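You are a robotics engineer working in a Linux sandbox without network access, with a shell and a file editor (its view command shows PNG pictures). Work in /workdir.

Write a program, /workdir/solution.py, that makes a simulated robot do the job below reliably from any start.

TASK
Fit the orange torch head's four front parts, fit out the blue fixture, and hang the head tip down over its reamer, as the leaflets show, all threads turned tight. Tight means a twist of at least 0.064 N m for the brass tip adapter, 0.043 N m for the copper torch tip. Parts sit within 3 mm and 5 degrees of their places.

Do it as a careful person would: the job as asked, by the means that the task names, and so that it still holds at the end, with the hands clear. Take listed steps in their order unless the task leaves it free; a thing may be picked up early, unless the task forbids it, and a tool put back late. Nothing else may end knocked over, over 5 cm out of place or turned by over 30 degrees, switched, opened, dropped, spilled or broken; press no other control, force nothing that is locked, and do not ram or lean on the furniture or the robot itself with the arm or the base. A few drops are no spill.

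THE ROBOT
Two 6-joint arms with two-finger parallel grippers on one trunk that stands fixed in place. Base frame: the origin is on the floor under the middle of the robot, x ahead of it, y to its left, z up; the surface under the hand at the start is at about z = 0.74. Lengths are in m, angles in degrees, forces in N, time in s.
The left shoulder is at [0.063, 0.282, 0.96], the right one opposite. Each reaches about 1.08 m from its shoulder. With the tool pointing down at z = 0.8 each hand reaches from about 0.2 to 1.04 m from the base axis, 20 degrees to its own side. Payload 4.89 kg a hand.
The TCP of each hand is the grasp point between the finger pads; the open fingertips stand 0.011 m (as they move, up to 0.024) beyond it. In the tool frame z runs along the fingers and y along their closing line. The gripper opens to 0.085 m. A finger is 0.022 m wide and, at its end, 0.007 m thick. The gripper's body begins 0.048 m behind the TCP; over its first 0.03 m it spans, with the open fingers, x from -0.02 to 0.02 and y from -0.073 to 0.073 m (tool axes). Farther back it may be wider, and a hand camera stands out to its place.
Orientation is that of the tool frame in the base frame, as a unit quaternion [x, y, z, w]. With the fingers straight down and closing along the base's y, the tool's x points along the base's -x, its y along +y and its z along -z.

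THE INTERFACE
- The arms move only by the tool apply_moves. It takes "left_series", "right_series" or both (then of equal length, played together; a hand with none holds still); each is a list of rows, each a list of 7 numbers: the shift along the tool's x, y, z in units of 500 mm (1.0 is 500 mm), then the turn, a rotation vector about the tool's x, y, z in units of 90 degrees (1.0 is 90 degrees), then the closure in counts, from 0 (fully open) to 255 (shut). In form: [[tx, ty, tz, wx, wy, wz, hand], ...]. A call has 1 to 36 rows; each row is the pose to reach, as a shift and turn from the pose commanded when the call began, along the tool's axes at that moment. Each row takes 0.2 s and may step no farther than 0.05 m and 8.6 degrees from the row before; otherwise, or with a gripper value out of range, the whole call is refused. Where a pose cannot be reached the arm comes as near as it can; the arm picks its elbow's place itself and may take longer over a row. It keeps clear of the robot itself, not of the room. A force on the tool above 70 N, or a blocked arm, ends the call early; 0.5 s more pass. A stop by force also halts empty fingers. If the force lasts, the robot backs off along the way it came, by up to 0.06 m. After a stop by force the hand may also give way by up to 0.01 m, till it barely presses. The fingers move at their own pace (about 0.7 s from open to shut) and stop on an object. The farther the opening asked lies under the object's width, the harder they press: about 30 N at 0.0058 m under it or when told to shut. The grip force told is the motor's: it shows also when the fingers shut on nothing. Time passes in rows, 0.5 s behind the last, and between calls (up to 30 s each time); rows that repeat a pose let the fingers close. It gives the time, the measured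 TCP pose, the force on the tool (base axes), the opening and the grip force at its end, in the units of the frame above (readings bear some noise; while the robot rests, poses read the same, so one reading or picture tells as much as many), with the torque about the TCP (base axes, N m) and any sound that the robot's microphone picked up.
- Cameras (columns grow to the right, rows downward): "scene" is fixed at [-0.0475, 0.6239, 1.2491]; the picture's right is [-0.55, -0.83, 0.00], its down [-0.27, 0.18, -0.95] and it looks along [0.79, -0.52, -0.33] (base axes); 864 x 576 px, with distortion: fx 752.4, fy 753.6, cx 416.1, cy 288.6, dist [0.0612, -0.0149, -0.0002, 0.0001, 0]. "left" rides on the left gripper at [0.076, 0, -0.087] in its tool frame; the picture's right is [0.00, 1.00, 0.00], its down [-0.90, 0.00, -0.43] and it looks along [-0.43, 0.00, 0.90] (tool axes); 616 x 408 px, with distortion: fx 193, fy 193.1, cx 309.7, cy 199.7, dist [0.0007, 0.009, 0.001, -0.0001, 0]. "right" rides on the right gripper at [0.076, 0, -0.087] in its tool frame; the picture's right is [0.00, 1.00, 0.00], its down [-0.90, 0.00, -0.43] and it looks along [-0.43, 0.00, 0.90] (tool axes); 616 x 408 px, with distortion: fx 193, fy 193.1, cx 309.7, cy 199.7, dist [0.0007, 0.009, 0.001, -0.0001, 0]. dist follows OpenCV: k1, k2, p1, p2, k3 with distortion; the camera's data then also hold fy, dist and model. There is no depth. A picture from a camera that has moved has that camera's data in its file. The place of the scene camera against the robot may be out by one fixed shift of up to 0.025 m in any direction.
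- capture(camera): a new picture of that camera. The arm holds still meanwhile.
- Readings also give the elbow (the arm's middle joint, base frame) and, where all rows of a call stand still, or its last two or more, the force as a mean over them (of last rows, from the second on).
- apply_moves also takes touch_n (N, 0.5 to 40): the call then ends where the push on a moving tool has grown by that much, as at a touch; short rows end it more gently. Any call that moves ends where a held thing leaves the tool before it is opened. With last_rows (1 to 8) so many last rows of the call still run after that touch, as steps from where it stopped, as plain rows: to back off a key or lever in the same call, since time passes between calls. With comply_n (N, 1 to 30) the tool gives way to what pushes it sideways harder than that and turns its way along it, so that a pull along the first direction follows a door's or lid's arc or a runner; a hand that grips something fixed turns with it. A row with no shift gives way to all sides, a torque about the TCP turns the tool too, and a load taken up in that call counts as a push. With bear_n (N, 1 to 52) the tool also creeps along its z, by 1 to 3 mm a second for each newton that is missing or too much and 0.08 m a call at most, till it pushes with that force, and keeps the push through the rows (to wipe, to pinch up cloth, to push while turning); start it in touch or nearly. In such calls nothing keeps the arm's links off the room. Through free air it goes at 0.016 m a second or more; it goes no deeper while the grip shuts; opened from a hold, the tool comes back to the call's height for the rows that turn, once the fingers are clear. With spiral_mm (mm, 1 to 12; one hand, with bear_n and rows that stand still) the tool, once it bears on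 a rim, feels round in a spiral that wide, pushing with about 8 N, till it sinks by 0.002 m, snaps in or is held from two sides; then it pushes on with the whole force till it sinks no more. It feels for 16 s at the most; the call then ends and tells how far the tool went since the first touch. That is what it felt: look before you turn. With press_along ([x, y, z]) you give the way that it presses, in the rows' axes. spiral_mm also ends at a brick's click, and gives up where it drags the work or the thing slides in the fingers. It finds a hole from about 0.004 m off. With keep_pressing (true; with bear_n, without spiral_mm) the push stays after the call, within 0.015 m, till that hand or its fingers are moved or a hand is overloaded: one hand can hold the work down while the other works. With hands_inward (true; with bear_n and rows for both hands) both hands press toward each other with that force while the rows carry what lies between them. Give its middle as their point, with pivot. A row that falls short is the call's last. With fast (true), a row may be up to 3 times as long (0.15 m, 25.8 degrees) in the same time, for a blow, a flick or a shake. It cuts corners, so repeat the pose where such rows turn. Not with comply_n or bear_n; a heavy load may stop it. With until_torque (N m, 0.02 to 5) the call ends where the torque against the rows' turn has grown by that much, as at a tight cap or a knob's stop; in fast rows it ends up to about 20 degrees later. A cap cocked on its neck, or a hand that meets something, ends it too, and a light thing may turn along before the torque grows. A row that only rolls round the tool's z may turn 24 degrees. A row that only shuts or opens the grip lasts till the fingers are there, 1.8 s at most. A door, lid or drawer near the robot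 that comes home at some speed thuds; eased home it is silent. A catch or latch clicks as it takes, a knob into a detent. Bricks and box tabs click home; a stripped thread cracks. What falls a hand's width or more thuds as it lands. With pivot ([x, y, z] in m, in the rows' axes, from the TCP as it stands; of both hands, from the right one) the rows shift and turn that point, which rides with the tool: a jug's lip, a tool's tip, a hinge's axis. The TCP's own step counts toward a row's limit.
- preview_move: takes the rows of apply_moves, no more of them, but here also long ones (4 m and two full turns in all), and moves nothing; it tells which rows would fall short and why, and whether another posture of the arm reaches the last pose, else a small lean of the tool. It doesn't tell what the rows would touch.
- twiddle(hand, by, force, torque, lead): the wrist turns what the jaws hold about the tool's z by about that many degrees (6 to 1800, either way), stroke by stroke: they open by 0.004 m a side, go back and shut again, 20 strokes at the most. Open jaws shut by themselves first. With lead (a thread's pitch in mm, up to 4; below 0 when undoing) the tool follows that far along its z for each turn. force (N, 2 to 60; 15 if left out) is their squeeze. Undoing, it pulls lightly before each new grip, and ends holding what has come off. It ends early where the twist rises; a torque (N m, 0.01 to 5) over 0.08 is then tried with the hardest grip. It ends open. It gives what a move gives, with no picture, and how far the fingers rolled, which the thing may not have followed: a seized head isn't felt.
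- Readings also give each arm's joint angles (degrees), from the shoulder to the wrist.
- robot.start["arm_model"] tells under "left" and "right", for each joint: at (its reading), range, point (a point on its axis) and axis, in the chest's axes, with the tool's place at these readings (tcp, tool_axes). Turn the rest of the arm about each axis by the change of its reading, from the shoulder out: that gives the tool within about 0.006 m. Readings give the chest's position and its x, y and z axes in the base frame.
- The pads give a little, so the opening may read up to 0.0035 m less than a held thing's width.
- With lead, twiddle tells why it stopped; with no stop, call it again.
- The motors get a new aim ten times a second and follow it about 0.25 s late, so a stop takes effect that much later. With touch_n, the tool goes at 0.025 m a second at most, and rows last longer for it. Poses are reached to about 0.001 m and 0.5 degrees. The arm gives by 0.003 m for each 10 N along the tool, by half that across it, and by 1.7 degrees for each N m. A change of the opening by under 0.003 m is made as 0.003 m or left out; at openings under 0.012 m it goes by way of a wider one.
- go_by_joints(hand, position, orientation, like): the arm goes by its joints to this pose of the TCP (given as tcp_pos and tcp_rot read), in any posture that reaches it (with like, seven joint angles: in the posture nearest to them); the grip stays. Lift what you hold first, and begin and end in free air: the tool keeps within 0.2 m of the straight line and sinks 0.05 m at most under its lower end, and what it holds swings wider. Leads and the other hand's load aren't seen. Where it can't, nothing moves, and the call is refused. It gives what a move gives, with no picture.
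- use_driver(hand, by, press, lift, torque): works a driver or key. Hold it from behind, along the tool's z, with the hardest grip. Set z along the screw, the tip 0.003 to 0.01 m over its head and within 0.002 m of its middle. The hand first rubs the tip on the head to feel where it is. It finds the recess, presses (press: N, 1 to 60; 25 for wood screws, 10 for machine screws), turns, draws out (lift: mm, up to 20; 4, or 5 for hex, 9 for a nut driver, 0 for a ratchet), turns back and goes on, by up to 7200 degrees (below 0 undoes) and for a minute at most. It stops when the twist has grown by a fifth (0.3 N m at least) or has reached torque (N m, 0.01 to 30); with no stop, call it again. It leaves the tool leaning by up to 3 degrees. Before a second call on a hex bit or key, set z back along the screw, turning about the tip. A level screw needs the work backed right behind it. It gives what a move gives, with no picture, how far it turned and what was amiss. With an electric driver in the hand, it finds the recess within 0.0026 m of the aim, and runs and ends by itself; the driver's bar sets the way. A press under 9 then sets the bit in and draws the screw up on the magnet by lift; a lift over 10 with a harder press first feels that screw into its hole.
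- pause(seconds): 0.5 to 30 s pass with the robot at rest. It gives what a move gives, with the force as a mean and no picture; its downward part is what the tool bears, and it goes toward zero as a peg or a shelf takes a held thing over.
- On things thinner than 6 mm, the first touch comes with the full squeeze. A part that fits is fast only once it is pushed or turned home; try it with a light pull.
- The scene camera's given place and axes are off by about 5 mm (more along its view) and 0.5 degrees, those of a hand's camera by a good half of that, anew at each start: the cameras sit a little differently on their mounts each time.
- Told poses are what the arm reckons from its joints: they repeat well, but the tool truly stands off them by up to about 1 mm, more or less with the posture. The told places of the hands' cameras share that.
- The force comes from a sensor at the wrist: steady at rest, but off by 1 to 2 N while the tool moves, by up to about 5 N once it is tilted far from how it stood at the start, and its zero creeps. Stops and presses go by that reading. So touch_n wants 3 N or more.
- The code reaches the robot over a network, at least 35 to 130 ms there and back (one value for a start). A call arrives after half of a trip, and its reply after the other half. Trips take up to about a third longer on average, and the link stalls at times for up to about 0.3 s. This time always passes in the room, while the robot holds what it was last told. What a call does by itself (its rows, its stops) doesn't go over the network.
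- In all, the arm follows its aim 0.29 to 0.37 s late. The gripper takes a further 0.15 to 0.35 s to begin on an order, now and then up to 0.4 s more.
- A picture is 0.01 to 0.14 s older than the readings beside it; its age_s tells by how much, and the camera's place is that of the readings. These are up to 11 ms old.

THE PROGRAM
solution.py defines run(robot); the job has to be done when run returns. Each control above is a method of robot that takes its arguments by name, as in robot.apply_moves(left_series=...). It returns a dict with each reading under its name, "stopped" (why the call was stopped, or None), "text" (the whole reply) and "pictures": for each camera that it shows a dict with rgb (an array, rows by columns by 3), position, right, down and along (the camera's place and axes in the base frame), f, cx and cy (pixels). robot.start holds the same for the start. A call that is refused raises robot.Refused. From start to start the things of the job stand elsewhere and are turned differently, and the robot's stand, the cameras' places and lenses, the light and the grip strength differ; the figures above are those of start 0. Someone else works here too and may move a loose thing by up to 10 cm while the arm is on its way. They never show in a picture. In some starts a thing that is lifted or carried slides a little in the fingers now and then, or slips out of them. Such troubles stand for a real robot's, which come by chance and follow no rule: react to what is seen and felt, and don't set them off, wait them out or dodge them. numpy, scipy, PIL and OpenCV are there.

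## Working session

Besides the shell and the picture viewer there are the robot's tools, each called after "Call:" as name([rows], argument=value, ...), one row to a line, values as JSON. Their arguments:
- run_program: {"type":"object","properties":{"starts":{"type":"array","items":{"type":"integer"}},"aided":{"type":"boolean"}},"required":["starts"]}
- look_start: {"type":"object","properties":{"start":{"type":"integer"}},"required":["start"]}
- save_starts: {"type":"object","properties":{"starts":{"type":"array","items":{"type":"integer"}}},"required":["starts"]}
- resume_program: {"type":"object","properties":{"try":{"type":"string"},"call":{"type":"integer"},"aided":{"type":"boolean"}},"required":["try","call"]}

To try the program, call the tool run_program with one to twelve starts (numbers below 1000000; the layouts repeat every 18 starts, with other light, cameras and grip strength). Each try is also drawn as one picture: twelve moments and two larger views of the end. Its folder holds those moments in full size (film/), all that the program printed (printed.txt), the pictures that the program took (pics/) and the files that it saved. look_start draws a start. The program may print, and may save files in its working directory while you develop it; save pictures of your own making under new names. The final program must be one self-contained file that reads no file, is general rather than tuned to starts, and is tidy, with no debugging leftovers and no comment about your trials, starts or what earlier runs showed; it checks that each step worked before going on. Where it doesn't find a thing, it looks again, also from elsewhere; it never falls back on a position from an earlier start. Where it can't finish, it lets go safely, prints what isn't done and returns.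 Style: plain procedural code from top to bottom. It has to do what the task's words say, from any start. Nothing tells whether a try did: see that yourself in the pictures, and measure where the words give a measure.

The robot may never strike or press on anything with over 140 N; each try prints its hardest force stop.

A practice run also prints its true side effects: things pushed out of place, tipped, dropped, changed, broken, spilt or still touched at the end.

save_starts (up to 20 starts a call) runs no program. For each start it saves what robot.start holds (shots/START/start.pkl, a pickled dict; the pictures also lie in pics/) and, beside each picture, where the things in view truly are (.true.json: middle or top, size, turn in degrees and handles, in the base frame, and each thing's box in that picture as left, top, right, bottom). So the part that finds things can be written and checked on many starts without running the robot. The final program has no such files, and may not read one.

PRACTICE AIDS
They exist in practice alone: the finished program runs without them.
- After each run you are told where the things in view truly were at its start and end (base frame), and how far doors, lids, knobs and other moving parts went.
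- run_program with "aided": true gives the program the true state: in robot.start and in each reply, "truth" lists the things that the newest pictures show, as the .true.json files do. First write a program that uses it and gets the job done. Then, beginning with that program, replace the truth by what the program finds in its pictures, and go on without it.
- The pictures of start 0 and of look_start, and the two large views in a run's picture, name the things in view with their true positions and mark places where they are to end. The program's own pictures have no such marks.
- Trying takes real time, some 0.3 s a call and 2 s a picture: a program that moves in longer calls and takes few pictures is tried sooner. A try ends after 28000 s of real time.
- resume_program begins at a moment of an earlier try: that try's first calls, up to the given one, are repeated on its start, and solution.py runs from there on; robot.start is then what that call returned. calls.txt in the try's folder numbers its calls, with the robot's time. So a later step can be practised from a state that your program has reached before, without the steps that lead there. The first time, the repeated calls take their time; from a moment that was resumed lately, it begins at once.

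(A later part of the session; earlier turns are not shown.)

Call:
run_program(starts=[55,40,41,42,47,39,44,36], aided=true)

```text
start 55: the program ran to its end; ended at 1301 s after 497 calls; force stops 0; side effects: none; picture: runs/023_start55/film.png
truly, at the start (base frame, m): reamer middle [0.73, 0.275, 0.763], turned -90.0 degrees; head rest middle [0.578, -0.268, 0.8], turned -155.0 degrees; small oil flask middle [0.665, -0.278, 0.786], turned 146.0 degrees; yellow spatter cup middle [0.641, -0.518, 0.757], turned 178.0 degrees; silver reserve nozzle middle [0.803, -0.124, 0.776], turned 89.0 degrees; silver reserve nozzle middle [0.628, -0.393, 0.776], turned -90.0 degrees; silver reserve nozzle middle [0.508, -0.266, 0.776], turned 64.0 degrees; orange torch head middle [0.616, 0.334, 0.766], turned 162.0 degrees; brass spray cup middle [0.529, -0.148, 0.753], turned -155.0 degrees; brass tip adapter middle [0.531, 0.171, 0.756], turned 11.0 degrees; white gas diffuser middle [0.526, 0.331, 0.751], turned 173.0 degrees; copper torch tip middle [0.73, 0.325, 0.766], turned -90.0 degrees; copper torch nozzle middle [0.597, 0.385, 0.776], turned 89.0 degrees; fixture leaflet middle [0.993, -0.226, 0.873], turned -92.0 degrees
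truly, at the end (base frame, m): reamer middle [0.7, 0.015, 0.832], turned -105.0 degrees; head rest middle [0.7, 0.015, 0.87], turned 141.0 degrees; small oil flask middle [0.722, -0.15, 0.802], turned 165.0 degrees; yellow spatter cup middle [0.632, -0.152, 0.773], turned 90.0 degrees; silver reserve nozzle middle [0.614, -0.069, 0.792], turned 119.0 degrees; silver reserve nozzle middle [0.615, -0.012, 0.792], turned -45.0 degrees; silver reserve nozzle middle [0.616, 0.045, 0.792], turned 93.0 degrees; orange torch head middle [0.662, 0.087, 0.815], turned -125.0 degrees; brass spray cup middle [0.7, -0.062, 0.823], turned -111.0 degrees; copper torch nozzle middle [0.627, -0.015, 0.843], turned 13.0 degrees
head: HARNESS DROP #64
tip: HARNESS DROP #154
rest: HARNESS DROP #244
flask: HARNESS DROP #321
torch: HARNESS DROP #433
Stopped: the torch is nowhere to be seen #496
Not known to be in place: rest, flask, spatter cup, reserve, reserve, reserve, torch #497

start 40: the program ran to its end; ended at 1320 s after 522 calls; force stops 0; side effects: ts head on the floor; ts stock on the floor; ts diffuser on the floor; ts tip on the floor; ts nozzle on the floor; picture: runs/023_start40/film.png
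truly, at the start (base frame, m): reamer middle [0.736, 0.17, 0.759], turned 121.0 degrees; head rest middle [0.692, -0.02, 0.8], turned -121.0 degrees; small oil flask middle [0.443, -0.07, 0.786], turned 172.0 degrees; yellow spatter cup middle [0.469, -0.304, 0.757], turned 91.0 degrees; silver reserve nozzle middle [0.615, -0.382, 0.776], turned 2.0 degrees; silver reserve nozzle middle [0.565, -0.348, 0.776], turned 2.0 degrees; silver reserve nozzle middle [0.698, -0.29, 0.776], turned -133.0 degrees; orange torch head middle [0.478, 0.287, 0.766], turned 39.0 degrees; brass spray cup middle [0.474, -0.224, 0.753], turned -166.0 degrees; brass tip adapter middle [0.443, 0.328, 0.746], turned 105.0 degrees; white gas diffuser middle [0.424, 0.025, 0.751], turned -92.0 degrees; copper torch tip middle [0.63, 0.325, 0.766], turned -90.0 degrees; copper torch nozzle middle [0.724, 0.229, 0.776], turned 54.0 degrees; torch head leaflet middle [0.876, 0.341, 0.873], turned -92.0 degrees; fixture leaflet middle [0.864, -0.34, 0.873], turned -94.0 degrees
truly, at the end (base frame, m): reamer middle [0.6, 0.015, 0.832], turned 91.0 degrees; head rest middle [0.599, 0.015, 0.87], turned -151.0 degrees; small oil flask middle [0.622, -0.149, 0.802], turned 141.0 degrees; yellow spatter cup middle [0.532, -0.152, 0.773], turned 90.0 degrees; silver reserve nozzle middle [0.515, -0.069, 0.792], turned 47.0 degrees; silver reserve nozzle middle [0.515, -0.012, 0.792], turned 47.0 degrees; silver reserve nozzle middle [0.515, 0.045, 0.792], turned -103.0 degrees; orange torch head middle [0.332, 0.407, 0.026], turned -155.0 degrees; brass spray cup middle [0.6, -0.062, 0.823], turned -106.0 degrees
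head: HARNESS DROP #70
tip: HARNESS DROP #211
torch: HARNESS DROP #461
torch: stopped in row 1 (left hand): the held thing left the tool; the commanded pose is now the measured one #465
Stopped: the torch is nowhere to be seen #521
Not known to be in place: rest, flask, spatter cup, reserve, reserve, reserve, torch #522

start 41: the program ran to its end; ended at 1361 s after 565 calls; force stops 0; side effects: none; picture: runs/023_start41/film.png
truly, at the start (base frame, m): reamer middle [0.73, 0.225, 0.763], turned -90.0 degrees; head rest middle [0.548, -0.102, 0.8], turned 35.0 degrees; small oil flask middle [0.686, -0.555, 0.786], turned 0.0 degrees; yellow spatter cup middle [0.614, -0.377, 0.757], turned 56.0 degrees; silver reserve nozzle middle [0.546, -0.272, 0.776], turned -107.0 degrees; silver reserve nozzle middle [0.534, 0.028, 0.776], turned -137.0 degrees; silver reserve nozzle middle [0.745, -0.371, 0.776], turned -21.0 degrees; orange torch head middle [0.642, 0.298, 0.766], turned 159.0 degrees; brass spray cup middle [0.485, -0.266, 0.753], turned 26.0 degrees; brass tip adapter middle [0.627, 0.38, 0.756], turned -159.0 degrees; white gas diffuser middle [0.58, 0.278, 0.751], turned 174.0 degrees; copper torch tip middle [0.738, 0.309, 0.754], turned 72.0 degrees; copper torch nozzle middle [0.57, 0.095, 0.776], turned -72.0 degrees
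truly, at the end (base frame, m): reamer middle [0.7, -0.035, 0.832], turned -120.0 degrees; head rest middle [0.699, -0.035, 0.87], turned 5.0 degrees; small oil flask middle [0.721, -0.2, 0.802], turned 52.0 degrees; yellow spatter cup middle [0.632, -0.202, 0.773], turned -90.0 degrees; silver reserve nozzle middle [0.615, -0.119, 0.792], turned -62.0 degrees; silver reserve nozzle middle [0.615, -0.005, 0.792], turned -167.0 degrees; silver reserve nozzle middle [0.615, -0.063, 0.792], turned 24.0 degrees; orange torch head middle [0.64, 0.033, 0.824], turned -1.0 degrees; brass spray cup middle [0.7, -0.112, 0.823], turned 70.0 degrees; white gas diffuser middle [0.591, -0.042, 0.87], turned -137.0 degrees; copper torch tip middle [0.578, -0.063, 0.884], turned 75.0 degrees; copper torch nozzle middle [0.586, -0.05, 0.875], turned -95.0 degrees
head: stopped in row 6 (left hand): the held thing left the tool; the commanded pose is now the measured one #63
head: HARNESS DROP #90
adapter: HARNESS DROP #132
diffuser: HARNESS DROP #185
flask: HARNESS DROP #378
torch: HARNESS DROP #508
Stopped: the torch is nowhere to be seen #564
Not known to be in place: rest, flask, spatter cup, reserve, reserve, reserve, torch #565

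start 42: the program ran to its end; ended at 824 s after 287 calls; force stops 0; side effects: ts nozzle on the floor; picture: runs/023_start42/film.png
truly, at the start (base frame, m): reamer middle [0.68, 0.375, 0.763], turned -90.0 degrees; head rest middle [0.77, -0.041, 0.8], turned 96.0 degrees; small oil flask middle [0.536, -0.171, 0.786], turned -40.0 degrees; yellow spatter cup middle [0.612, -0.348, 0.757], turned -170.0 degrees; silver reserve nozzle middle [0.465, 0.263, 0.776], turned 100.0 degrees; silver reserve nozzle middle [0.534, -0.239, 0.776], turned 170.0 degrees; silver reserve nozzle middle [0.501, -0.059, 0.776], turned -176.0 degrees; orange torch head middle [0.598, 0.427, 0.766], turned -178.0 degrees; brass spray cup middle [0.499, 0.142, 0.753], turned -26.0 degrees; brass tip adapter middle [0.561, 0.412, 0.756], turned 164.0 degrees; white gas diffuser middle [0.769, 0.544, 0.751], turned 122.0 degrees; copper torch tip middle [0.666, 0.464, 0.754], turned -25.0 degrees; copper torch nozzle middle [0.763, 0.234, 0.776], turned -38.0 degrees; fixture leaflet middle [0.943, -0.203, 0.873], turned -85.0 degrees
truly, at the end (base frame, m): reamer middle [0.68, 0.375, 0.763], turned -90.0 degrees; head rest middle [0.77, -0.041, 0.8], turned 96.0 degrees; small oil flask middle [0.536, -0.171, 0.786], turned -40.0 degrees; yellow spatter cup middle [0.612, -0.348, 0.757], turned -170.0 degrees; silver reserve nozzle middle [0.465, 0.263, 0.776], turned 100.0 degrees; silver reserve nozzle middle [0.534, -0.239, 0.776], turned 170.0 degrees; silver reserve nozzle middle [0.501, -0.059, 0.776], turned -176.0 degrees; orange torch head middle [0.625, 0.235, 0.853], turned 28.0 degrees; brass spray cup middle [0.499, 0.142, 0.753],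 turned -26.0 degrees
head: the hand cannot get to its seat #62
head: it is no longer where it was #75
head: HARNESS DROP #101
nozzle: stopped in row 9 (left hand): the held thing left the tool; the commanded pose is now the measured one #230
Stopped: the nozzle is nowhere to be seen #286
Not known to be in place: nozzle, reamer, rest, spray cup, flask, spatter cup, reserve, reserve, reserve, torc #287

start 47: the program ran to its end; ended at 1156 s after 380 calls; force stops 2, the hardest at 73 N; side effects: ts head on the floor; ts stock on the floor; ts diffuser on the floor; picture: runs/023_start47/film.png
truly, at the start (base frame, m): reamer middle [0.78, 0.325, 0.763], turned -90.0 degrees; head rest middle [0.836, -0.027, 0.8], turned 98.0 degrees; small oil flask middle [0.793, -0.289, 0.786], turned 144.0 degrees; yellow spatter cup middle [0.648, -0.405, 0.757], turned -131.0 degrees; silver reserve nozzle middle [0.847, -0.166, 0.776], turned 165.0 degrees; silver reserve nozzle middle [0.638, -0.192, 0.776], turned -124.0 degrees; silver reserve nozzle middle [0.585, -0.217, 0.776], turned -20.0 degrees; orange torch head middle [0.714, 0.39, 0.766], turned 136.0 degrees; brass spray cup middle [0.714, -0.23, 0.753], turned -113.0 degrees; brass tip adapter middle [0.589, 0.408, 0.756], turned 147.0 degrees; white gas diffuser middle [0.899, 0.041, 0.751], turned -7.0 degrees; copper torch tip middle [0.78, 0.375, 0.766], turned -90.0 degrees; copper torch nozzle middle [0.66, 0.453, 0.753], turned 37.0 degrees
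truly, at the end (base frame, m): reamer middle [0.78, 0.325, 0.763], turned -90.0 degrees; head rest middle [0.836, -0.027, 0.8], turned 98.0 degrees; small oil flask middle [0.793, -0.289, 0.786], turned 144.0 degrees; yellow spatter cup middle [0.648, -0.405, 0.757], turned -131.0 degrees; silver reserve nozzle middle [0.847, -0.166, 0.776], turned 165.0 degrees; silver reserve nozzle middle [0.638, -0.192, 0.776], turned -124.0 degrees; silver reserve nozzle middle [0.585, -0.217, 0.776], turned -20.0 degrees; orange torch head middle [0.735, 0.865, 0.026], turned -117.0 degrees; brass spray cup middle [0.714, -0.23, 0.753], turned -113.0 degrees; copper torch tip middle [0.78, 0.375, 0.766], turned -90.0 degrees; copper torch nozzle middle [0.66, 0.453, 0.753], turned 37.0 degrees
head: HARNESS DROP #67
diffuser: it is not on its seat #180
diffuser: stopped in row 6 (left hand): the held thing left the tool; the commanded pose is now the measured o #225
diffuser: it is no longer where it was #247
diffuser: it is no longer where it was #262
diffuser: it is no longer where it was #276
diffuser: it is no longer where it was #292
diffuser: it is no longer where it was #314
diffuser: it is no longer where it was #336
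diffuser: no hand can take hold of it #350
diffuser: it is no longer where it was #364
diffuser: it is no longer where it was #379
Stopped: the diffuser could not be fitted #379
Not known to be in place: diffuser, tip, nozzle, reamer, rest, spray cup, flask, spatter cup, reserve, reserve #380

start 39: the program ran to its end; ended at 1348 s after 503 calls; force stops 0; side effects: none; picture: runs/023_start39/film.png
truly, at the start (base frame, m): reamer middle [0.771, 0.205, 0.759], turned 35.0 degrees; head rest middle [0.839, -0.211, 0.8], turned 33.0 degrees; small oil flask middle [0.607, -0.33, 0.786], turned 158.0 degrees; yellow spatter cup middle [0.921, 0.0, 0.757], turned 121.0 degrees; silver reserve nozzle middle [0.541, -0.08, 0.776], turned -103.0 degrees; silver reserve nozzle middle [0.622, -0.466, 0.776], turned 150.0 degrees; silver reserve nozzle middle [0.703, -0.382, 0.776], turned 71.0 degrees; orange torch head middle [0.725, 0.135, 0.853], turned -90.0 degrees; brass spray cup middle [0.607, -0.097, 0.753], turned -26.0 degrees; brass tip adapter middle [0.762, 0.402, 0.756], turned -123.0 degrees; white gas diffuser middle [0.653, 0.269, 0.751], turned 61.0 degrees; copper torch tip middle [0.78, 0.325, 0.766], turned -90.0 degrees; copper torch nozzle middle [0.59, 0.344, 0.776], turned 45.0 degrees; torch head leaflet middle [0.986, 0.399, 0.873], turned -80.0 degrees
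truly, at the end (base frame, m): reamer middle [0.75, 0.015, 0.832], turned 110.0 degrees; head rest middle [0.75, 0.014, 0.87], turned 60.0 degrees; small oil flask middle [0.771, -0.15, 0.802], turned 126.0 degrees; yellow spatter cup middle [0.682, -0.152, 0.773], turned 90.0 degrees; silver reserve nozzle middle [0.665, -0.013, 0.792], turned -59.0 degrees; silver reserve nozzle middle [0.665, -0.07, 0.792], turned -165.0 degrees; silver reserve nozzle middle [0.665, 0.045, 0.792], turned 102.0 degrees; orange torch head middle [0.75, 0.014, 1.005], turned 20.0 degrees; brass spray cup middle [0.75, -0.062, 0.823], turned -157.0 degrees; copper torch nozzle middle [0.75, 0.014, 0.894], turned -72.0 degrees
spray cup: HARNESS DROP #198
flask: HARNESS DROP #261
torch: HARNESS DROP #419
torch: it has moved too far in the fingers #471
All done. #503

start 44: the program ran to its end; ended at 1378 s after 550 calls; force stops 0; side effects: none; picture: runs/023_start44/film.png
truly, at the start (base frame, m): reamer middle [0.48, 0.325, 0.763], turned -90.0 degrees; head rest middle [0.449, -0.222, 0.8], turned -116.0 degrees; small oil flask middle [0.221, -0.083, 0.786], turned 167.0 degrees; yellow spatter cup middle [0.363, -0.316, 0.757], turned -88.0 degrees; silver reserve nozzle middle [0.331, -0.2, 0.776], turned 47.0 degrees; silver reserve nozzle middle [0.533, -0.433, 0.776], turned -116.0 degrees; silver reserve nozzle middle [0.522, -0.275, 0.776], turned -115.0 degrees; orange torch head middle [0.444, 0.266, 0.837], turned 84.0 degrees; brass spray cup middle [0.582, -0.237, 0.753], turned -88.0 degrees; brass tip adapter middle [0.518, 0.122, 0.756], turned 63.0 degrees; white gas diffuser middle [0.364, 0.507, 0.751], turned 142.0 degrees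; copper torch tip middle [0.48, 0.375, 0.766], turned -90.0 degrees; copper torch nozzle middle [0.54, 0.267, 0.776], turned 119.0 degrees; torch head leaflet middle [0.718, 0.346, 0.873], turned -98.0 degrees; fixture leaflet middle [0.736, -0.228, 0.873], turned -92.0 degrees
truly, at the end (base frame, m): reamer middle [0.45, 0.065, 0.832], turned 45.0 degrees; head rest middle [0.45, 0.065, 0.87], turned -71.0 degrees; small oil flask middle [0.472, -0.1, 0.802], turned 166.0 degrees; yellow spatter cup middle [0.382, -0.101, 0.773], turned -90.0 degrees; silver reserve nozzle middle [0.365, 0.037, 0.792], turned 92.0 degrees; silver reserve nozzle middle [0.365, -0.019, 0.792], turned -70.0 degrees; silver reserve nozzle middle [0.365, 0.095, 0.792], turned -79.0 degrees; orange torch head middle [0.449, 0.065, 1.005], turned 103.0 degrees; brass spray cup middle [0.45, -0.012, 0.823], turned -43.0 degrees; copper torch nozzle middle [0.45, 0.064, 0.893], turned 131.0 degrees
head: it slid in the fingers #70
head: HARNESS DROP #81
reamer: HARNESS DROP #222
reamer: stopped in row 6 (left hand): the held thing left the tool; the commanded pose is now the measured one #242
reserve: HARNESS DROP #372
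torch: HARNESS DROP #457
torch: it is no longer where it was #502
torch: the hand cannot get to its seat #522
All done. #550

start 36: the program ran to its end; ended at 1328 s after 473 calls; force stops 0; side effects: none; picture: runs/023_start36/film.png
truly, at the start (base frame, m): reamer middle [0.761, 0.333, 0.759], turned -47.0 degrees; head rest middle [0.625, -0.253, 0.8], turned 15.0 degrees; small oil flask middle [0.772, -0.245, 0.786], turned 35.0 degrees; yellow spatter cup middle [0.635, -0.097, 0.757], turned -88.0 degrees; silver reserve nozzle middle [0.655, -0.439, 0.776], turned -92.0 degrees; silver reserve nozzle middle [0.581, -0.033, 0.776], turned 162.0 degrees; silver reserve nozzle middle [0.847, -0.381, 0.776], turned 159.0 degrees; orange torch head middle [0.775, 0.185, 0.853], turned -90.0 degrees; brass spray cup middle [0.597, 0.1, 0.753], turned -115.0 degrees; brass tip adapter middle [0.664, 0.083, 0.756], turned 158.0 degrees; white gas diffuser middle [0.87, 0.283, 0.751], turned 155.0 degrees; copper torch tip middle [0.83, 0.375, 0.766], turned -90.0 degrees; copper torch nozzle middle [0.672, 0.211, 0.776], turned -141.0 degrees; fixture leaflet middle [1.029, -0.234, 0.873], turned -80.0 degrees
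truly, at the end (base frame, m): reamer middle [0.8, 0.065, 0.832], turned -62.0 degrees; head rest middle [0.8, 0.065, 0.87], turned 45.0 degrees; small oil flask middle [0.822, -0.1, 0.802], turned 50.0 degrees; yellow spatter cup middle [0.732, -0.102, 0.773], turned -90.0 degrees; silver reserve nozzle middle [0.715, 0.095, 0.792], turned -62.0 degrees; silver reserve nozzle middle [0.715, 0.037, 0.792], turned -152.0 degrees; silver reserve nozzle middle [0.715, -0.02, 0.792], turned -156.0 degrees; orange torch head middle [0.987, 0.199, 0.767], turned 178.0 degrees; brass spray cup middle [0.8, -0.012, 0.823], turned -69.0 degrees; copper torch nozzle middle [0.986, 0.088, 0.755], turned 169.0 degrees
torch: HARNESS DROP #311
torch: no hand can take hold of it #363
torch: no hand can take hold of it #376
torch: no hand can take hold of it #388
torch: no hand can take hold of it #400
torch: no hand can take hold of it #412
torch: no hand can take hold of it #424
torch: no hand can take hold of it #436
torch: no hand can take hold of it #448
torch: no hand can take hold of it #460
torch: no hand can take hold of it #472
Stopped: the torch could not be fitted #472
Not known to be in place: torch #473
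```

```bash
cd /workdir && ls && wc -l src/*.py && python3 dev/brief.py '023*' | cut -c1-1500
```

```text
dev
mk.sh
pics
runs
shots
solution.py
src
start0
v
  208 src/a_base.py
  261 src/b_shapes.py
  184 src/c_see.py
  253 src/d_move.py
  295 src/e_find.py
  164 src/f_survey.py
  198 src/g_plan.py
  445 src/h_work.py
 2008 total
== 023_start36: | adapt#41 tw771 tw0 | diffu#68 snap | tip#95 tw777 tw0 | nozzl#127 snap | reame#152 | rest#166 | spray#182 snap | flask#205 inERR[1.3, 3.0, -0.2] | spatt#223 p3 | reser#245 inERR[1.4, 2.8, 0.2] seated0.53 | reser#267 | reser#283 inERR[1.5, 3.2, 0.8] | torch#299 inERR[-0.1, 2.8, 1.2] thud <torch: HARNESS DROP> thud | rest#312 insp torch NO insp torch | flask#351 seated0.39 | spatt#352 | reser#360 | reser#361 seated0.53 | reser#362 seated0.43 | torch#363 <NOGRASP torch> <torch: no hand can take hold of it> | torch#363 insp torch <NOGRASP torch> <torch: no hand can take hold of it> | torch#376 insp torch <NOGRASP torch> <torch: no hand can take hold of it> | torch#388 insp torch <NOGRASP torch> <torch: no hand can take hold of it> | torch#400 insp torch <NOGRASP torch> <torch: no hand can take hold of it> | torch#412 insp torch <NOGRASP torch> <torch: no hand can take hold of it> | torch#424 insp torch <NOGRASP torch> <torch: no hand can take hold of it> | torch#436 insp torch <NOGRASP torch> <torch: no hand can take hold of it> | torch#448 insp torch <NOGRASP torch> <torch: no hand can take hold of it> | torch#460 insp torch <NOGRASP torch> <torch: no hand can take hold of it> <Stopped: the torch could not be fitted> <Not known to be in place: torch> <END real 1302>
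== 023_start39: insp tip | adapt#47 slid11/-0° tw770 tw0 | diffu#72 snap | tip#93 tw787 tw0 | nozzl#118 snap | reame#141 slid2/-0° p4 z-2 | rest#168 | spray#187 thud <spray cup: HARNESS DROP> | spray#199 insp spray stand l c8 -45° | spray#227 snap | flask#250 thud <flask: HARNESS DROP> | flask#262 insp flask stand l c5 -60° | flask#288 | spatt#304 stand r c3 -20° | spatt#318 p5 | reser#352 pre0.34[-1.4, -0.6, 0.1] seated0.54 | reser#370 | reser#389 seated0.54 | torch#405 thud, thud <torch: HARNESS DROP> | rest#420 insp torch | flask#433 | spatt#441 | reser#448 | reser#449 | reser#457 seated0.47 | torch#458 lay l c10 90° pre0.44[-0.2, -4.3, 0.1] slid6/4° slid6/5° <torch: it has moved too far in the fingers> slid3/2° | torch#481 slid4/-2° slid4/-1° <All done.> <END real 1329>
== 023_start40: <SLOW sightings 25> insp head insp reame insp adapt NO | head#59 <head: HARNESS DROP> | head#71 insp head | adapt#102 insp adapt stand l c8 45° | adapt#147 p2 tw782 tw0 | diffu#176 p2 snap | tip#201 <tip: HARNESS DROP> | tip#212 insp tip stand l c8 45° pre0.26[-0.6, 0.3, -0.9] | tip#238 tw762 tw1 | nozzl#263 snap | reame#290 | rest#304 | spray#322 z4 snap | flask#347 | spatt#367 p4 | reser#394 | reser#412 | reser#428 | torch#447 thud <torch: HARNESS DROP> slid7/-1° inERR[10.9, 26.3, 213.1] thud <torch: the held thing left the tool> thud, thud | rest#466 insp torch NO insp torch NO insp torch NO <Stopped: the torch is nowhere to be seen> <Not known to be in place: rest, flask, spatter cup, reserve, reserve, > <END real 1321>
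== 023_start41: insp head insp tip | head#53 seat l c5 45° <head: the held thing left the tool> | head#64 insp head thud, thud <head: HARNESS DROP> | head#91 insp head seat l c7 55° | adapt#122 thud <adapter: HARNESS DROP> | adapt#133 insp adapt tw777 tw0 | diffu#172 thud <diffuser: HARNESS DROP> | diffu#186 insp diffu stand l c8 45° | diffu#214 | tip#240 stand l c10 -30° | tip#253 tw785 tw1 | nozzl#282 snap | reame#308 slid2/1° z3 | rest#322 | spray#340 snap | flask#367 thud <flask: HARNESS DROP> | flask#379 insp flask stand r c5 -60° | flask#405 | spatt#423 | reser#438 | reser#454 pre0.33[-0.3, 0.1, 0.6] | reser#475 | torch#493 thud <torch: HARNESS DROP> | rest#509 insp torch NO insp torch NO insp torch NO <Stopped: the torch is nowhere to be seen> <Not known to be in place: rest, flask, spatter cup, reserve, reserve, > <END real 1352>
== 023_start42: insp head insp tip | head#53 seat l c10 55° slid12/16° inERR[0.2, 2.7, 3.5] <head: the hand cannot get to its seat> slid0/4° slid7/11° | head#72 seat r c4 55° pre0.08[-5.8, 8.8, 0.1] <head: it is no longer where it was> | head#75 insp head seat r c4 45° thud, thud <head: HARNESS DROP> | head#102 insp head seat r c4 45° | adapt#130 tw772 tw0 | diffu#156 snap | tip#180 tw773 tw0 | nozzl#208 stand l c1 20° | nozzl#222 thud <nozzle: the held thing left the tool> thud | nozzl#231 insp nozzl NO insp nozzl NO insp nozzl NO <Stopped: the nozzle is nowhere to be seen> <Not known to be in place: nozzle, reamer, rest, spray cup, flask, spat> <END real 795>
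== 023_start44: insp adapt insp tip | head#54 slid31/-1° <head: it slid in the fingers> | head#70 <head: HARNESS DROP> slid58/-2° inERR[-3.9, -0.2, 3.0] slid2/1° inERR[-3.5, 1.5, 3.3] | head#90 | adapt#109 seat l c4 0° pre0.31[0.3, 0.6, -0.0] tw761 tw0 | diffu#135 snap | tip#160 tw812 tw0 | nozzl#187 snap | reame#212 thud <reamer: HARNESS DROP> | reame#223 insp reame stand l c9 45° <reamer: the held thing left the tool> | reame#243 insp reame stand l c5 45° | reame#268 | rest#282 | spray#302 snap | flask#324 | spatt#339 p3 | reser#360 thud <reserve: HARNESS DROP> | reser#373 insp reser | reser#406 | reser#424 | torch#442 thud, thud <torch: HARNESS DROP> | rest#458 insp torch | flask#471 | spatt#472 | reser#473 | reser#481 | reser#482 seated0.42 | torch#483 lay l c6 -90° slid4/-1° inERR[1.5, 0.9, 4.4] inERR[10.6, 19.8, 12.2] | torch#500 pre-0.01[-34.4, -41.5, 71.4] <torch: it is no longer where it was> | torch#502 insp torch slid5/-3° <torch: the hand cannot get to its seat> | torch#531 <All done.> <END real 1430>
== 023_start47: insp head insp nozzl | head#53 seat l c6 55° <head: HARNESS DROP> | head#68 insp head seat l c5 55° | adapt#97 p5 tw770 tw0 | diffu#137 stand l c5 -20° | diffu#152 snap thud <diffuser: it is not on its seat> | diffu#180 !!force on the tool#196 insp diffu[3.3, -20.5, -4.0] stand l c9 60° pre0.51[3.1, -19.9, -4.0] <diffuser: the held thing left the tool> | diffu#226 !!force on the tool#231 thud thud, thud insp diffu[-141.9, -617.0, 743.0] stand l c13 -45° pre-0.00[-141.9, -616.4, 743.0] <diffuser: it is no longer where it was> | diffu#247 insp diffu[-82.5, -593.6, 743.0] lay l c21 -135° pre0.14[-83.7, -592.5, 743.0] <diffuser: it is no longer where it was> | diffu#262 insp diffu[-83.2, -592.1, 743.0] stand l c10 30° pre0.10[-81.3, -595.8, 743.0] <diffuser: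 it is no longer where it was> | diffu#276 insp diffu[-112.0, -592.4, 743.0] stand l c9 45° pre0.21[-113.8, -592.6, 743.0] <diffuser: it is no longer where it was> | diffu#292 insp diffu[-85.3, -591.7, 743.0] stand l c29 -60° pre-0.03[-83.7, -593.1, 743.0] <diffuser: it is no longer where it was> | diffu#314 insp diffu[-114.5, -592.7, 743.0] lay l c25 -150° pre0.12[-116.2, -595.3, 743.0] <diffuser: it is no longer where it was> | diffu#336 insp diffu[-135.1, -741.1, 743.0] <NOGRASP diffuser> <diffuser: no hand can take hold of it> | diffu#350 insp diffu[-162.9, -629.6, 743.0] lay l c15 120° pre-0.08[-164.9, -628.7, 742.9] <diffuser: it is no longer where it was> | diffu#364 insp diffu[-162.8, -625.6, 743.0] lay
== 023_start55: <SLOW sightings 28> insp head insp reame | head#53 seat l c9 55° thud <head: HARNESS DROP> | head#65 insp head seat l c7 55° seated0.54 | adapt#93 tw761 tw0 | diffu#119 snap | tip#144 <tip: HARNESS DROP> | tip#155 insp tip tw780 tw13 | nozzl#191 snap | reame#216 | rest#233 <rest: HARNESS DROP> | rest#245 <SLOW sightings 16> insp rest stand r c4 45° | rest#270 | spray#286 snap | flask#310 <flask: HARNESS DROP> | flask#322 insp flask | spatt#349 | reser#365 | reser#383 pre0.33[2.7, 0.0, 0.2] inERR[2.9, 1.9, -0.6] | reser#403 | torch#421 thud <torch: HARNESS DROP> | rest#434 insp torch NO insp torch NO insp torch NO <Stopped: the torch is nowhere to be seen> <Not known to be in place: rest, flask, spatter cup, reserve, reserve, > <END real 1344>
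```

```bash
cd /workdir && cat src/h_*.py
```

```text
# ---------------------------------------------------------------- handling

def lose(part, place):
    part.update(frame=None, last=place, seated=False, fast=False)


def holds(hand):
    return latest[hand + "_width"] > 0.003


def held_frame(hand):
    return tool_pose(hand) @ arms[hand]["load"]["grip"]


def lower_end(kind, frame):
    return into_base(frame, UP * length_of(kind) * (frame[2, 2] < 0))


def touching(robot, hand, way, push):
    """Follow a way till the tool meets something; tells whether it did."""
    stopped = follow(robot, hand, way, touch_n=push)["stopped"]
    if stopped and "as was asked" not in stopped:
        raise Trouble(stopped)
    return bool(stopped)


def lower(robot, hand, distance, push):
    """Go slowly straight down; tells whether the tool met something."""
    legs = max(1, int(np.ceil(distance / 0.028)))
    return any(touching(robot, hand, straight(tool_pose(hand), shifted(tool_pose(hand), -UP * distance / legs), 0.0008), push)
               for _ in range(legs))


def centre(robot, hand, point, spot):
    """Bring a point that rides on the tool over a spot, keeping its height."""
    for gain in (0.9, 0.6, 0.6):
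        miss = (spot - into_base(tool_pose(hand), point)) * [1, 1, 0]
        if np.linalg.norm(miss) < 0.0005 or touching(robot, hand, [shifted(tool_pose(hand), gain * miss)], 8):
            break


def close_in(robot, hand, tool):
    """Bring the open fingers along their own line to a grasp."""
    ahead = backed(tool, max(0, -into_frame(tool, tool_pose(hand)[:3, 3])[2] - 0.02))
    pass_along(robot, hand, straight(tool_pose(hand), ahead, 0.01))
    centre(robot, hand, np.zeros(3), ahead[:3, 3])
    touching(robot, hand, straight(ahead, tool, 0.004), 6)
    if math.dist(tool_pose(hand)[:3, 3], tool[:3, 3]) > 0.003:
        pass_along(robot, hand, straight(tool_pose(hand), backed(ahead, 0.02), 0.02))
        raise Trouble("the fingers met something")


def aim_at(view, part):
    """The pose of a part that is about to be taken, as the picture shows it, and the tool's pose for taking it."""
    kind, tool = part["kind"], part["frame"] @ inverse(part["grip"])
    eye, points = camera_of(view)[:3, 3], into_base(part["frame"], skin_of(kind)[0])
    hiding = [solid for solid in fixture_solids(world["fixture"])[:2] if blocked(eye, points, [solid]).mean() > 0.2]
    frame, score = resting_fit([unexplained(view, part_solids(part) + hiding)], kind, part["frame"], 0.0025)
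    confirmed = part["last"] is not None and math.dist(part["last"], middle_of(kind, frame)) < 0.005
    if score < (0.5 if confirmed else 0.8) * PASSABLE.get(kind, 0.3):
        lose(part, middle_of(kind, frame))
        raise Trouble("it is no longer where it was")
    if kind == "spatter cup" or lying(frame):
        return frame, frame @ inverse(part["grip"])
    tool = shifted(tool, (frame - part["frame"])[:3, 3])
    if kind in THREADS and part["purpose"] == "seat":
        on_flats = spun(tool, wrapped(angle_about(-UP, tool[:3, 0], frame[:3, 0]), 60))
        widths = part["width"], part["width"] + part["room"]
        if awkwardness(part["hand"], part, frame, inverse(on_flats) @ frame, widths, LIFT) < part["cost"] + 1:
            return frame, on_flats
    return frame, tool


def squeezed(kind, grip):
    """A part's pose in the tool's frame once the pads have centred and squared it."""
    axis = grip[:3, 2] if abs(grip[1, 2]) > 0.5 else unit(grip[:3, 2] * [1, 0, 1])
    return pose(middle_of(kind, grip) * [1, 0, 1] - axis * length_of(kind) / 2,
                Rotation.from_rotvec(np.cross(grip[:3, 2], axis)).as_matrix() @ grip[:3, :3])


def fit_in_hand(view, part, slide, across, along, tilt):
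    """Fit a held part, taking it to have slid so far; it may be off so much across and along its axis, and tilted between the pads."""
    kind, tool, frame = part["kind"], tool_pose(part["hand"]), held_frame(part["hand"])
    axis = frame[:3, 2]
    aside = unit(np.cross(tool[:3, 1], axis)) if abs(part["grip"][1, 2]) < 0.5 else unit(np.cross(tool[:3, 2], axis))
    height = length_of(kind) if kind in HELD_BY_RIM else into_frame(frame, tool[:3, 3])[2]
    tilts = [max(tilt, 0.05)] * 2 if kind in HELD_BY_RIM else [0.004, tilt]
    return fit_part([view], kind, shifted(frame, slide * axis), [across, 0.0004, along, *tilts, 0.3 * (kind in THREADS)],
                    pivot=pose(frame[:3, 3] + axis * height, np.c_[aside, np.cross(axis, aside), axis]))


def check_grip(view, part):
    """See how a part sits in the fingers: as before, slid along its axis, or shifted and tilted.

    It may have slid down to anywhere that it is as wide as the fingers' opening.
    """
    kind, hand = part["kind"], part["hand"]
    if not holds(hand):
        raise Trouble("it has left the fingers")
    before, width, rated = held_frame(hand), round(latest[hand + "_width"], 3), []
    end_on = abs(before[:3, 2] @ unit(middle_of(kind, before) - camera_of(view)[:3, 3])) > 0.94
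    along = 0.0008 if end_on else 0.003
    slides = np.copysign(0.007, -before[2, 2]) * np.arange(-1 - length_of(kind) // 0.035, length_of(kind) / 0.007)
    slides = [slide for slide in slides if abs(slide) < 0.01 or abs(girths(kind, part["grip"] @ pose(UP * slide), width).max(initial=0) - width) < 0.0035]
    guesses = [(0.2, 0, 0.0003, 0.0008, 0.006)]
    if abs(width - part["width"]) > 0.006:
        part["width"], guesses = width, []
    for slide in [0] if end_on else slides:
        guesses += [(0.15, slide, 0.0003, along, 0.015), (0, slide, 0.003, along, 0.12)]
    for bonus, *guess in guesses:
        frame, share = fit_in_hand(view, part, *guess)
        change = 3 * math.dist(frame[:3, 3], before[:3, 3]) + 0.008 * angle_between(frame[:3, 2], before[:3, 2])
        rated.append((bonus + share + likeness([view], kind, frame)[0] - change, frame))
    _, frame = max(rated, key=lambda one: one[0])
    part["grip"] = inverse(tool_pose(hand)) @ (head_spun_right([view], frame) if kind in HEAVY else frame)


def check_goal(part, goal, planned, way_up):
    """Make sure that the hand can still bring a part to its goal if that takes another pose than planned."""
    if remoteness(planned, goal @ inverse(part["grip"])) > 0.004 and best_goal(part, part, [goal], way_up) is None:
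        raise Trouble("it has moved too far in the fingers")


def let_go(robot, part):
    hand = part["hand"]
    part["frame"], arms[hand]["load"] = held_frame(hand), None
    set_opening(robot, hand, part["width"] + LEEWAY)
    shift_by(robot, hand, -tool_pose(hand)[:3, 2] * standoff(part["kind"], part["grip"]), 0.012)


def set_down(robot, part):
    """Put a held part on a free spot of the table, upright if that can be done; at worst the fingertips touch down first."""
    hand, spots = part["hand"], free_spots(part)
    goals = (table_goal(part, part, standing, spots + UP * gap) for gap in (0, 0.004, 0.012) for standing in (True, False))
    goal = next((goal for goal in goals if goal is not None), None)
    if goal is None:
        raise Trouble("there is no free spot for it")
    planned = goal @ inverse(part["grip"])
    travel(robot, hand, hover_over(goal, part, part["grip"], False))
    check_grip(look(robot, hand), part)
    goal = spun(goal, np.degrees(difference(goal, held_frame(hand))[5]))
    check_goal(part, goal, planned, HOVER)
    tool = goal @ inverse(part["grip"])
    touching(robot, hand, straight(tool_pose(hand), shifted(tool, UP * 0.005), 0.003, 3), 5)
    if not (lower(robot, hand, 0.012, 3) or lower(robot, hand, 0.012, 3)):
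        raise Trouble("it did not meet the table")
    let_go(robot, part)
    part["frame"] = shifted(goal, np.r_[(part["frame"] - goal)[:2, 3], spots[0, 2] - lowest(goal, hull_of(part["kind"]))])


def part_of_kind(kind):
    return next(part for part in world["parts"] if part["kind"] == kind)


def seat_in_view(view, part):
    """Where the picture shows the middle of a held part's seat."""
    held = solids_of(part["kind"], held_frame(part["hand"]))
    if part["kind"] not in GUIDES:
        frame, _ = fit_fixture(part["hand"], [view], world["fixture"], (3, 2, 1.5, 1.5), held + part_solids(), calibrate=False)
        return into_base(frame, part["seat"])
    guide = part_of_kind(GUIDES[part["kind"]])
    top = UP * length_of(guide["kind"])
    frame, _ = fit_part([view], guide["kind"], guide["frame"], [0.0015, 0.0015, 0.0002, 0.006, 0.006, 0.3 * (guide["kind"] in THREADS)],
                        held + obstacles(guide), pose(into_base(guide["frame"], top)))
    return np.r_[into_base(frame, top)[:2], seat_of(part)[2, 3]]


def feel_in(robot, part, seat, tries):
    """Lower a held part onto its seat; where it lands on the rim, lift it and try right beside. Tells whether it went on."""
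    kind, hand = part["kind"], part["hand"]
    end, aim = into_frame(seat @ inverse(part["grip"]), lower_end(kind, seat)), lower_end(kind, seat)
    pass_along(robot, hand, straight(tool_pose(hand), shifted(seat, UP * (part["depth"] + 0.005)) @ inverse(part["grip"]), 0.008, 3))
    pattern = level_grid(np.arange(-6, 6.1, 0.25), np.arange(-6, 6.1, 0.25), 0).reshape(-1, 3)
    pattern = pattern[np.argsort(np.linalg.norm(pattern, axis=1))] * part["step"]
    spots, ledge = aim + pattern, part["depth"]
    for _ in range(tries):
        centre(robot, hand, end, spots[0])
        lower(robot, hand, into_base(tool_pose(hand), end)[2] - aim[2] + 0.005, part["push"])
        reached = into_base(tool_pose(hand), end)
        if reached[2] - aim[2] < part["home"]:
            return True
        if reached[2] - aim[2] < ledge - 0.004:
            spots, ledge = reached + pattern, reached[2] - aim[2]
        for tried, apart in ((spots[0], 0.5), (reached, 0.9)):
            spots = spots[np.linalg.norm((spots - tried)[:, :2], axis=1) > apart * part["step"]]
        shift_by(robot, hand, UP * 0.004)
    return False


def take_hold(robot, part):
    kind, hand = part["kind"], part["hand"]
    before = backed(part["frame"] @ inverse(part["grip"]), standoff(kind, part["grip"]))
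    travel(robot, hand, before, part["width"] + part["room"])
    view = look(robot, hand)
    check_neighbours(view, part)
    frame, tool = aim_at(view, part)
    lose(part, middle_of(kind, frame))
    close_in(robot, hand, tool)
    set_opening(robot, hand, 0)
    if abs(latest[hand + "_width"] - part["width"]) > 0.0045:
        set_opening(robot, hand, part["width"] + part["room"])
        pass_along(robot, hand, straight(tool_pose(hand), before, 0.02))
        raise Trouble("the fingers did not close on it")
    arms[hand]["load"] = part
    part["grip"] = squeezed(kind, inverse(tool_pose(hand)) @ frame)


def pick_up(robot, part, grasp):
    part.update(grasp)
    kind, hand, frame = part["kind"], part["hand"], part["frame"]
    try:
        take_hold(robot, part)
    except Trouble:
        arms[hand]["mishaps"].append((frame @ inverse(grasp["grip"]), 0.02))
        raise
    part["grip"] = taken = inverse(tool_pose(hand)) @ fit_in_hand(look(robot, hand), part, 0, 0.001, 0.0003, 0.006)[0]
    shift_by(robot, hand, UP * LIFT, 0.007)
    if kind in HEAVY:
        check_grip(look(robot, hand), part)
        if math.dist(part["grip"][:3, 3], taken[:3, 3]) > 0.02 and not lying(frame):
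            feel_in(robot, dict(world["steps"][0], hand=hand, grip=part["grip"]), frame, 24)
            let_go(robot, part)
            raise Trouble("it slid in the fingers")


def put_on_seat(robot, part):
    kind, hand = part["kind"], part["hand"]
    seat = seat_goal(part, part)
    if seat is None:
        raise Trouble("the hand cannot get to its seat")
    planned = seat @ inverse(part["grip"])
    travel(robot, hand, hover_over(seat, part, part["grip"], True))
    part["yaw"] = angle_about(UP, -EX, tool_pose(hand)[:3, 0] * [1, 1, 0])
    world["clicked"] = False
    for tries in (6, 10, 24):
        view = look(robot, hand)
        check_grip(view, part)
        spin = np.degrees(difference(seat, held_frame(hand))[5])
        seat = pose(seat_in_view(view, part), spun(seat, spin - wrapped(spin, PERIODS.get(kind, 1e-6)))[:3, :3])
        check_goal(part, seat, planned, part["depth"])
        if kind in THREADS and tilt_of(part["grip"]) < 176:
            raise Trouble("it sits askew in the fingers")
        if feel_in(robot, part, seat, tries):
            break
        shift_by(robot, hand, UP * (hover_over(seat, part, part["grip"], True) - tool_pose(hand))[2, 3], 0.008)
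    else:
        raise Trouble("it would not go onto its seat")
    part["seated"] = True
    if kind in THREADS:
        note(robot.twiddle(hand=hand, by=300, force=20, torque=THREADS[kind], lead=PITCH))
    let_go(robot, part)


def seen_on_seat(view, part):
    """Tell whether a picture shows a part on its seat, and if so note where exactly."""
    kind = part["kind"]
    frame, share = fit_part([view], kind, part["frame"], [0.001, 0.001, 0.0005, 0.01, 0.01, 0.3 * (kind in THREADS)], obstacles(part))
    seen = share > 0.38 and likeness([view], kind, frame)[0] > 0.8 * PASSABLE.get(kind, 0.3)
    if seen:
        part["frame"] = frame
    return seen


def check_seat(robot, part):
    """Look, if need be from several sides, whether a part sits on its seat."""
    middle = middle_of(part["kind"], part["frame"])
    if not (seen_on_seat(look(robot, part["hand"]), part)
            or any(seen_on_seat(view, part) for view in look_round(robot, middle, 0.13 + 0.5 * length_of(part["kind"])))):
        lose(part, middle)
        raise Trouble("it is not on its seat")


def above(part, height, width):
    """The tool's pose with the fingertips at a height on a seated part's axis."""
    return pose(into_base(part["frame"], UP * height) + UP * fingertip(width), tool_axes(part["yaw"]))


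def screw_tight(robot, part):
    """Turn a seated part till a fresh grip meets the full twist at once."""
    kind, hand = part["kind"], part["hand"]
    tool = above(part, GRIPS[kind][1] * MM - 0.008, part["width"])
    travel(robot, hand, backed(tool, 0.05), part["width"] + LEEWAY)
    close_in(robot, hand, tool)
    for _ in range(5):
        reply = note(robot.twiddle(hand=hand, by=900, force=20, torque=THREADS[kind], lead=PITCH))
        tight = "torque asked" in (reply["stopped"] or "") and reply["fingers rolled"] < 60
        if tight:
            break
    set_opening(robot, hand, part["width"] + LEEWAY)
    shift_by(robot, hand, UP * 0.05, 0.012)
    if not tight:
        raise Trouble("its thread did not come tight")


def press_home(robot, part):
    """Push a seated part down with the fingertips till it clicks."""
    kind, hand = part["kind"], part["hand"]
    tool = above(part, length_of(kind), CLICKS[kind])
    travel(robot, hand, backed(tool, 0.016), CLICKS[kind])
    centre(robot, hand, UP * fingertip(CLICKS[kind]), tool[:3, 3])
    if lower(robot, hand, 0.028, 4):
        for push in (22, 32):
            if not world["clicked"]:
                follow(robot, hand, [tool_pose(hand)] * 10, bear_n=push)
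    proud = tool_pose(hand)[2, 3] - fingertip(CLICKS[kind]) - length_of(kind) - seat_of(part)[2, 3]
    away = shifted(tool_pose(hand), UP * 0.055)
    if follow(robot, hand, straight(tool_pose(hand), away, 0.012))["stopped"]:
        pass_along(robot, hand, straight(tool_pose(hand), away, 0.012))
    if abs(proud) > (0.004 if world["clicked"] else 0.002):
        raise Trouble("it did not click home")


def neighbours(part):
    """The loose parts near enough to a part to be in the hand's way, the nearest first."""
    hull = into_base(part["frame"], hull_of(part["kind"])[:, :3])
    loose = [one for one in world["parts"] if one is not part and one["frame"] is not None and not one["seated"]]
    apart = [min(distance_to(solid, hull).min() for solid in solids_of(one["kind"], one["frame"])) for one in loose]
    return [loose[k] for k in np.argsort(apart) if apart[k] < 0.07]


def fetch(robot, part):
    """Bring a part to its seat, or to where it is easier to take; if it is hemmed in, move a neighbour away."""
    for one in [part] + neighbours(part):
        grasp = choose_grasp(one, one is part)
        if grasp is not None:
            pick_up(robot, one, grasp)
            (put_on_seat if grasp["purpose"] == "seat" else set_down)(robot, one)
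            return
    lose(part, middle_of(part["kind"], part["frame"]))
    raise Trouble("no hand can take hold of it")


def fit(robot, part):
    """Do what is still to be done for one part, once all that has gone astray is found."""
    for one in easiest_first():
        if one["frame"] is None and (one is part or one["last"] is not None):
            find_again(robot, one)
    if not part["seated"]:
        fetch(robot, part)
    if part["seated"]:
        if part["kind"] in THREADS or part["kind"] in CLICKS:
            travel(robot, part["hand"], above(part, length_of(part["kind"]) + HOVER, part["width"]))
            check_seat(robot, part)
            (screw_tight if part["kind"] in THREADS else press_home)(robot, part)
        part["frame"][2, 3] = min(part["frame"][2, 3], seat_of(part)[2, 3])
        check_seat(robot, part)
        part.update(fast=True, shaken=False)


def free_hands(robot):
    """After trouble: set down what is still held, and note where something has been dropped."""
    for hand in HANDS:
        part = arms[hand]["load"]
        if part is not None:
            note(robot.pause(seconds=1.0))
            if holds(hand):
                shift_by(robot, hand, UP * (part["depth"] + 0.02), 0.008)
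                check_grip(look(robot, hand), part)
                set_down(robot, part)
                continue
            frame, seat, arms[hand]["load"] = held_frame(hand), seat_of(part)[:3, 3], None
            lose(part, middle_of(part["kind"], frame))
            for one in world["parts"]:
                one["shaken"] |= part["kind"] in HEAVY and one["kind"] not in CLICKS
            if math.dist(frame[:2, 3], seat[:2]) < 0.006:
                part.update(frame=pose(seat + UP * part["home"] / 2, frame[:3, :3]), seated=True)


def put_straight_down(robot):
    """Leave what a hand still holds on whatever is below it."""
    for hand in HANDS:
        if arms[hand]["load"] is not None:
            lower(robot, hand, tool_pose(hand)[2, 3] - TABLE, 4)
            let_go(robot, arms[hand]["load"])


def park_both(robot):
    for hand in HANDS:
        park(robot, hand)


# ---------------------------------------------------------------- the job

def prepare(robot):
    latest.update(robot.start)
    learn_arms(robot.start)
    for hand in HANDS:
        arms[hand]["parked"] = parked_solids(hand)
    steps = [{"kind": kind, "seat": np.array(seat) * MM, "depth": depth * MM, "home": home * MM, "step": step * MM, "push": push,
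              "frame": None, "last": None, "yaw": 0, "seated": False, "fast": False, "shaken": False, "tries": 0}
             for kind, seat, depth, home, step, push in JOB]
    world.update(steps=steps, parts=steps[:-1], leaflets=[], clicked=False)


def steps_left():
    """The parts that are not yet in place, or that a heavy fall may have knocked out of it."""
    caged = "reamer" if part_of_kind("rest")["seated"] else None
    return [part for part in world["steps"] if not part["fast"] or (part["shaken"] and part["kind"] != caged)]


def begin_step(part):
    for hand in HANDS:
        arms[hand]["mishaps"] = []
    if part["kind"] == "torch":
        part["frame"] = world["steps"][0]["frame"]
        world["parts"] = world["steps"][5:]


def do_steps(robot):
    """Work on the first step that is left, till there is none."""
    head = world["steps"][0]
    if head["frame"] is not None and math.dist(head["frame"][:3, 3], seat_of(head)[:3, 3]) < 0.004:
        head.update(seated=True, fast=True)
    while steps_left():
        part = steps_left()[0]
        if part["tries"] == 0:
            begin_step(part)
        if part["tries"] == 12:
            raise Trouble("the %s could not be fitted" % part["kind"])
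        part["tries"] += 1
        try:
            free_hands(robot)
            fit(robot, steps_left()[0])
        except Lost:
            raise
        except (Trouble, robot.Refused) as trouble:
            print("%s: %s" % (part["kind"], trouble))


def run(robot):
    prepare(robot)
    try:
        survey(robot)
        do_steps(robot)
    except (Trouble, robot.Refused) as trouble:
        print("Stopped:", trouble)
    for clear in (free_hands, put_straight_down, park_both):
        try:
            clear(robot)
        except (Trouble, robot.Refused) as trouble:
            print("While clearing the hands:", trouble)
    left = [part["kind"] for part in steps_left()]
    print("Not known to be in place: " + ", ".join(left) if left else "All done.")
```

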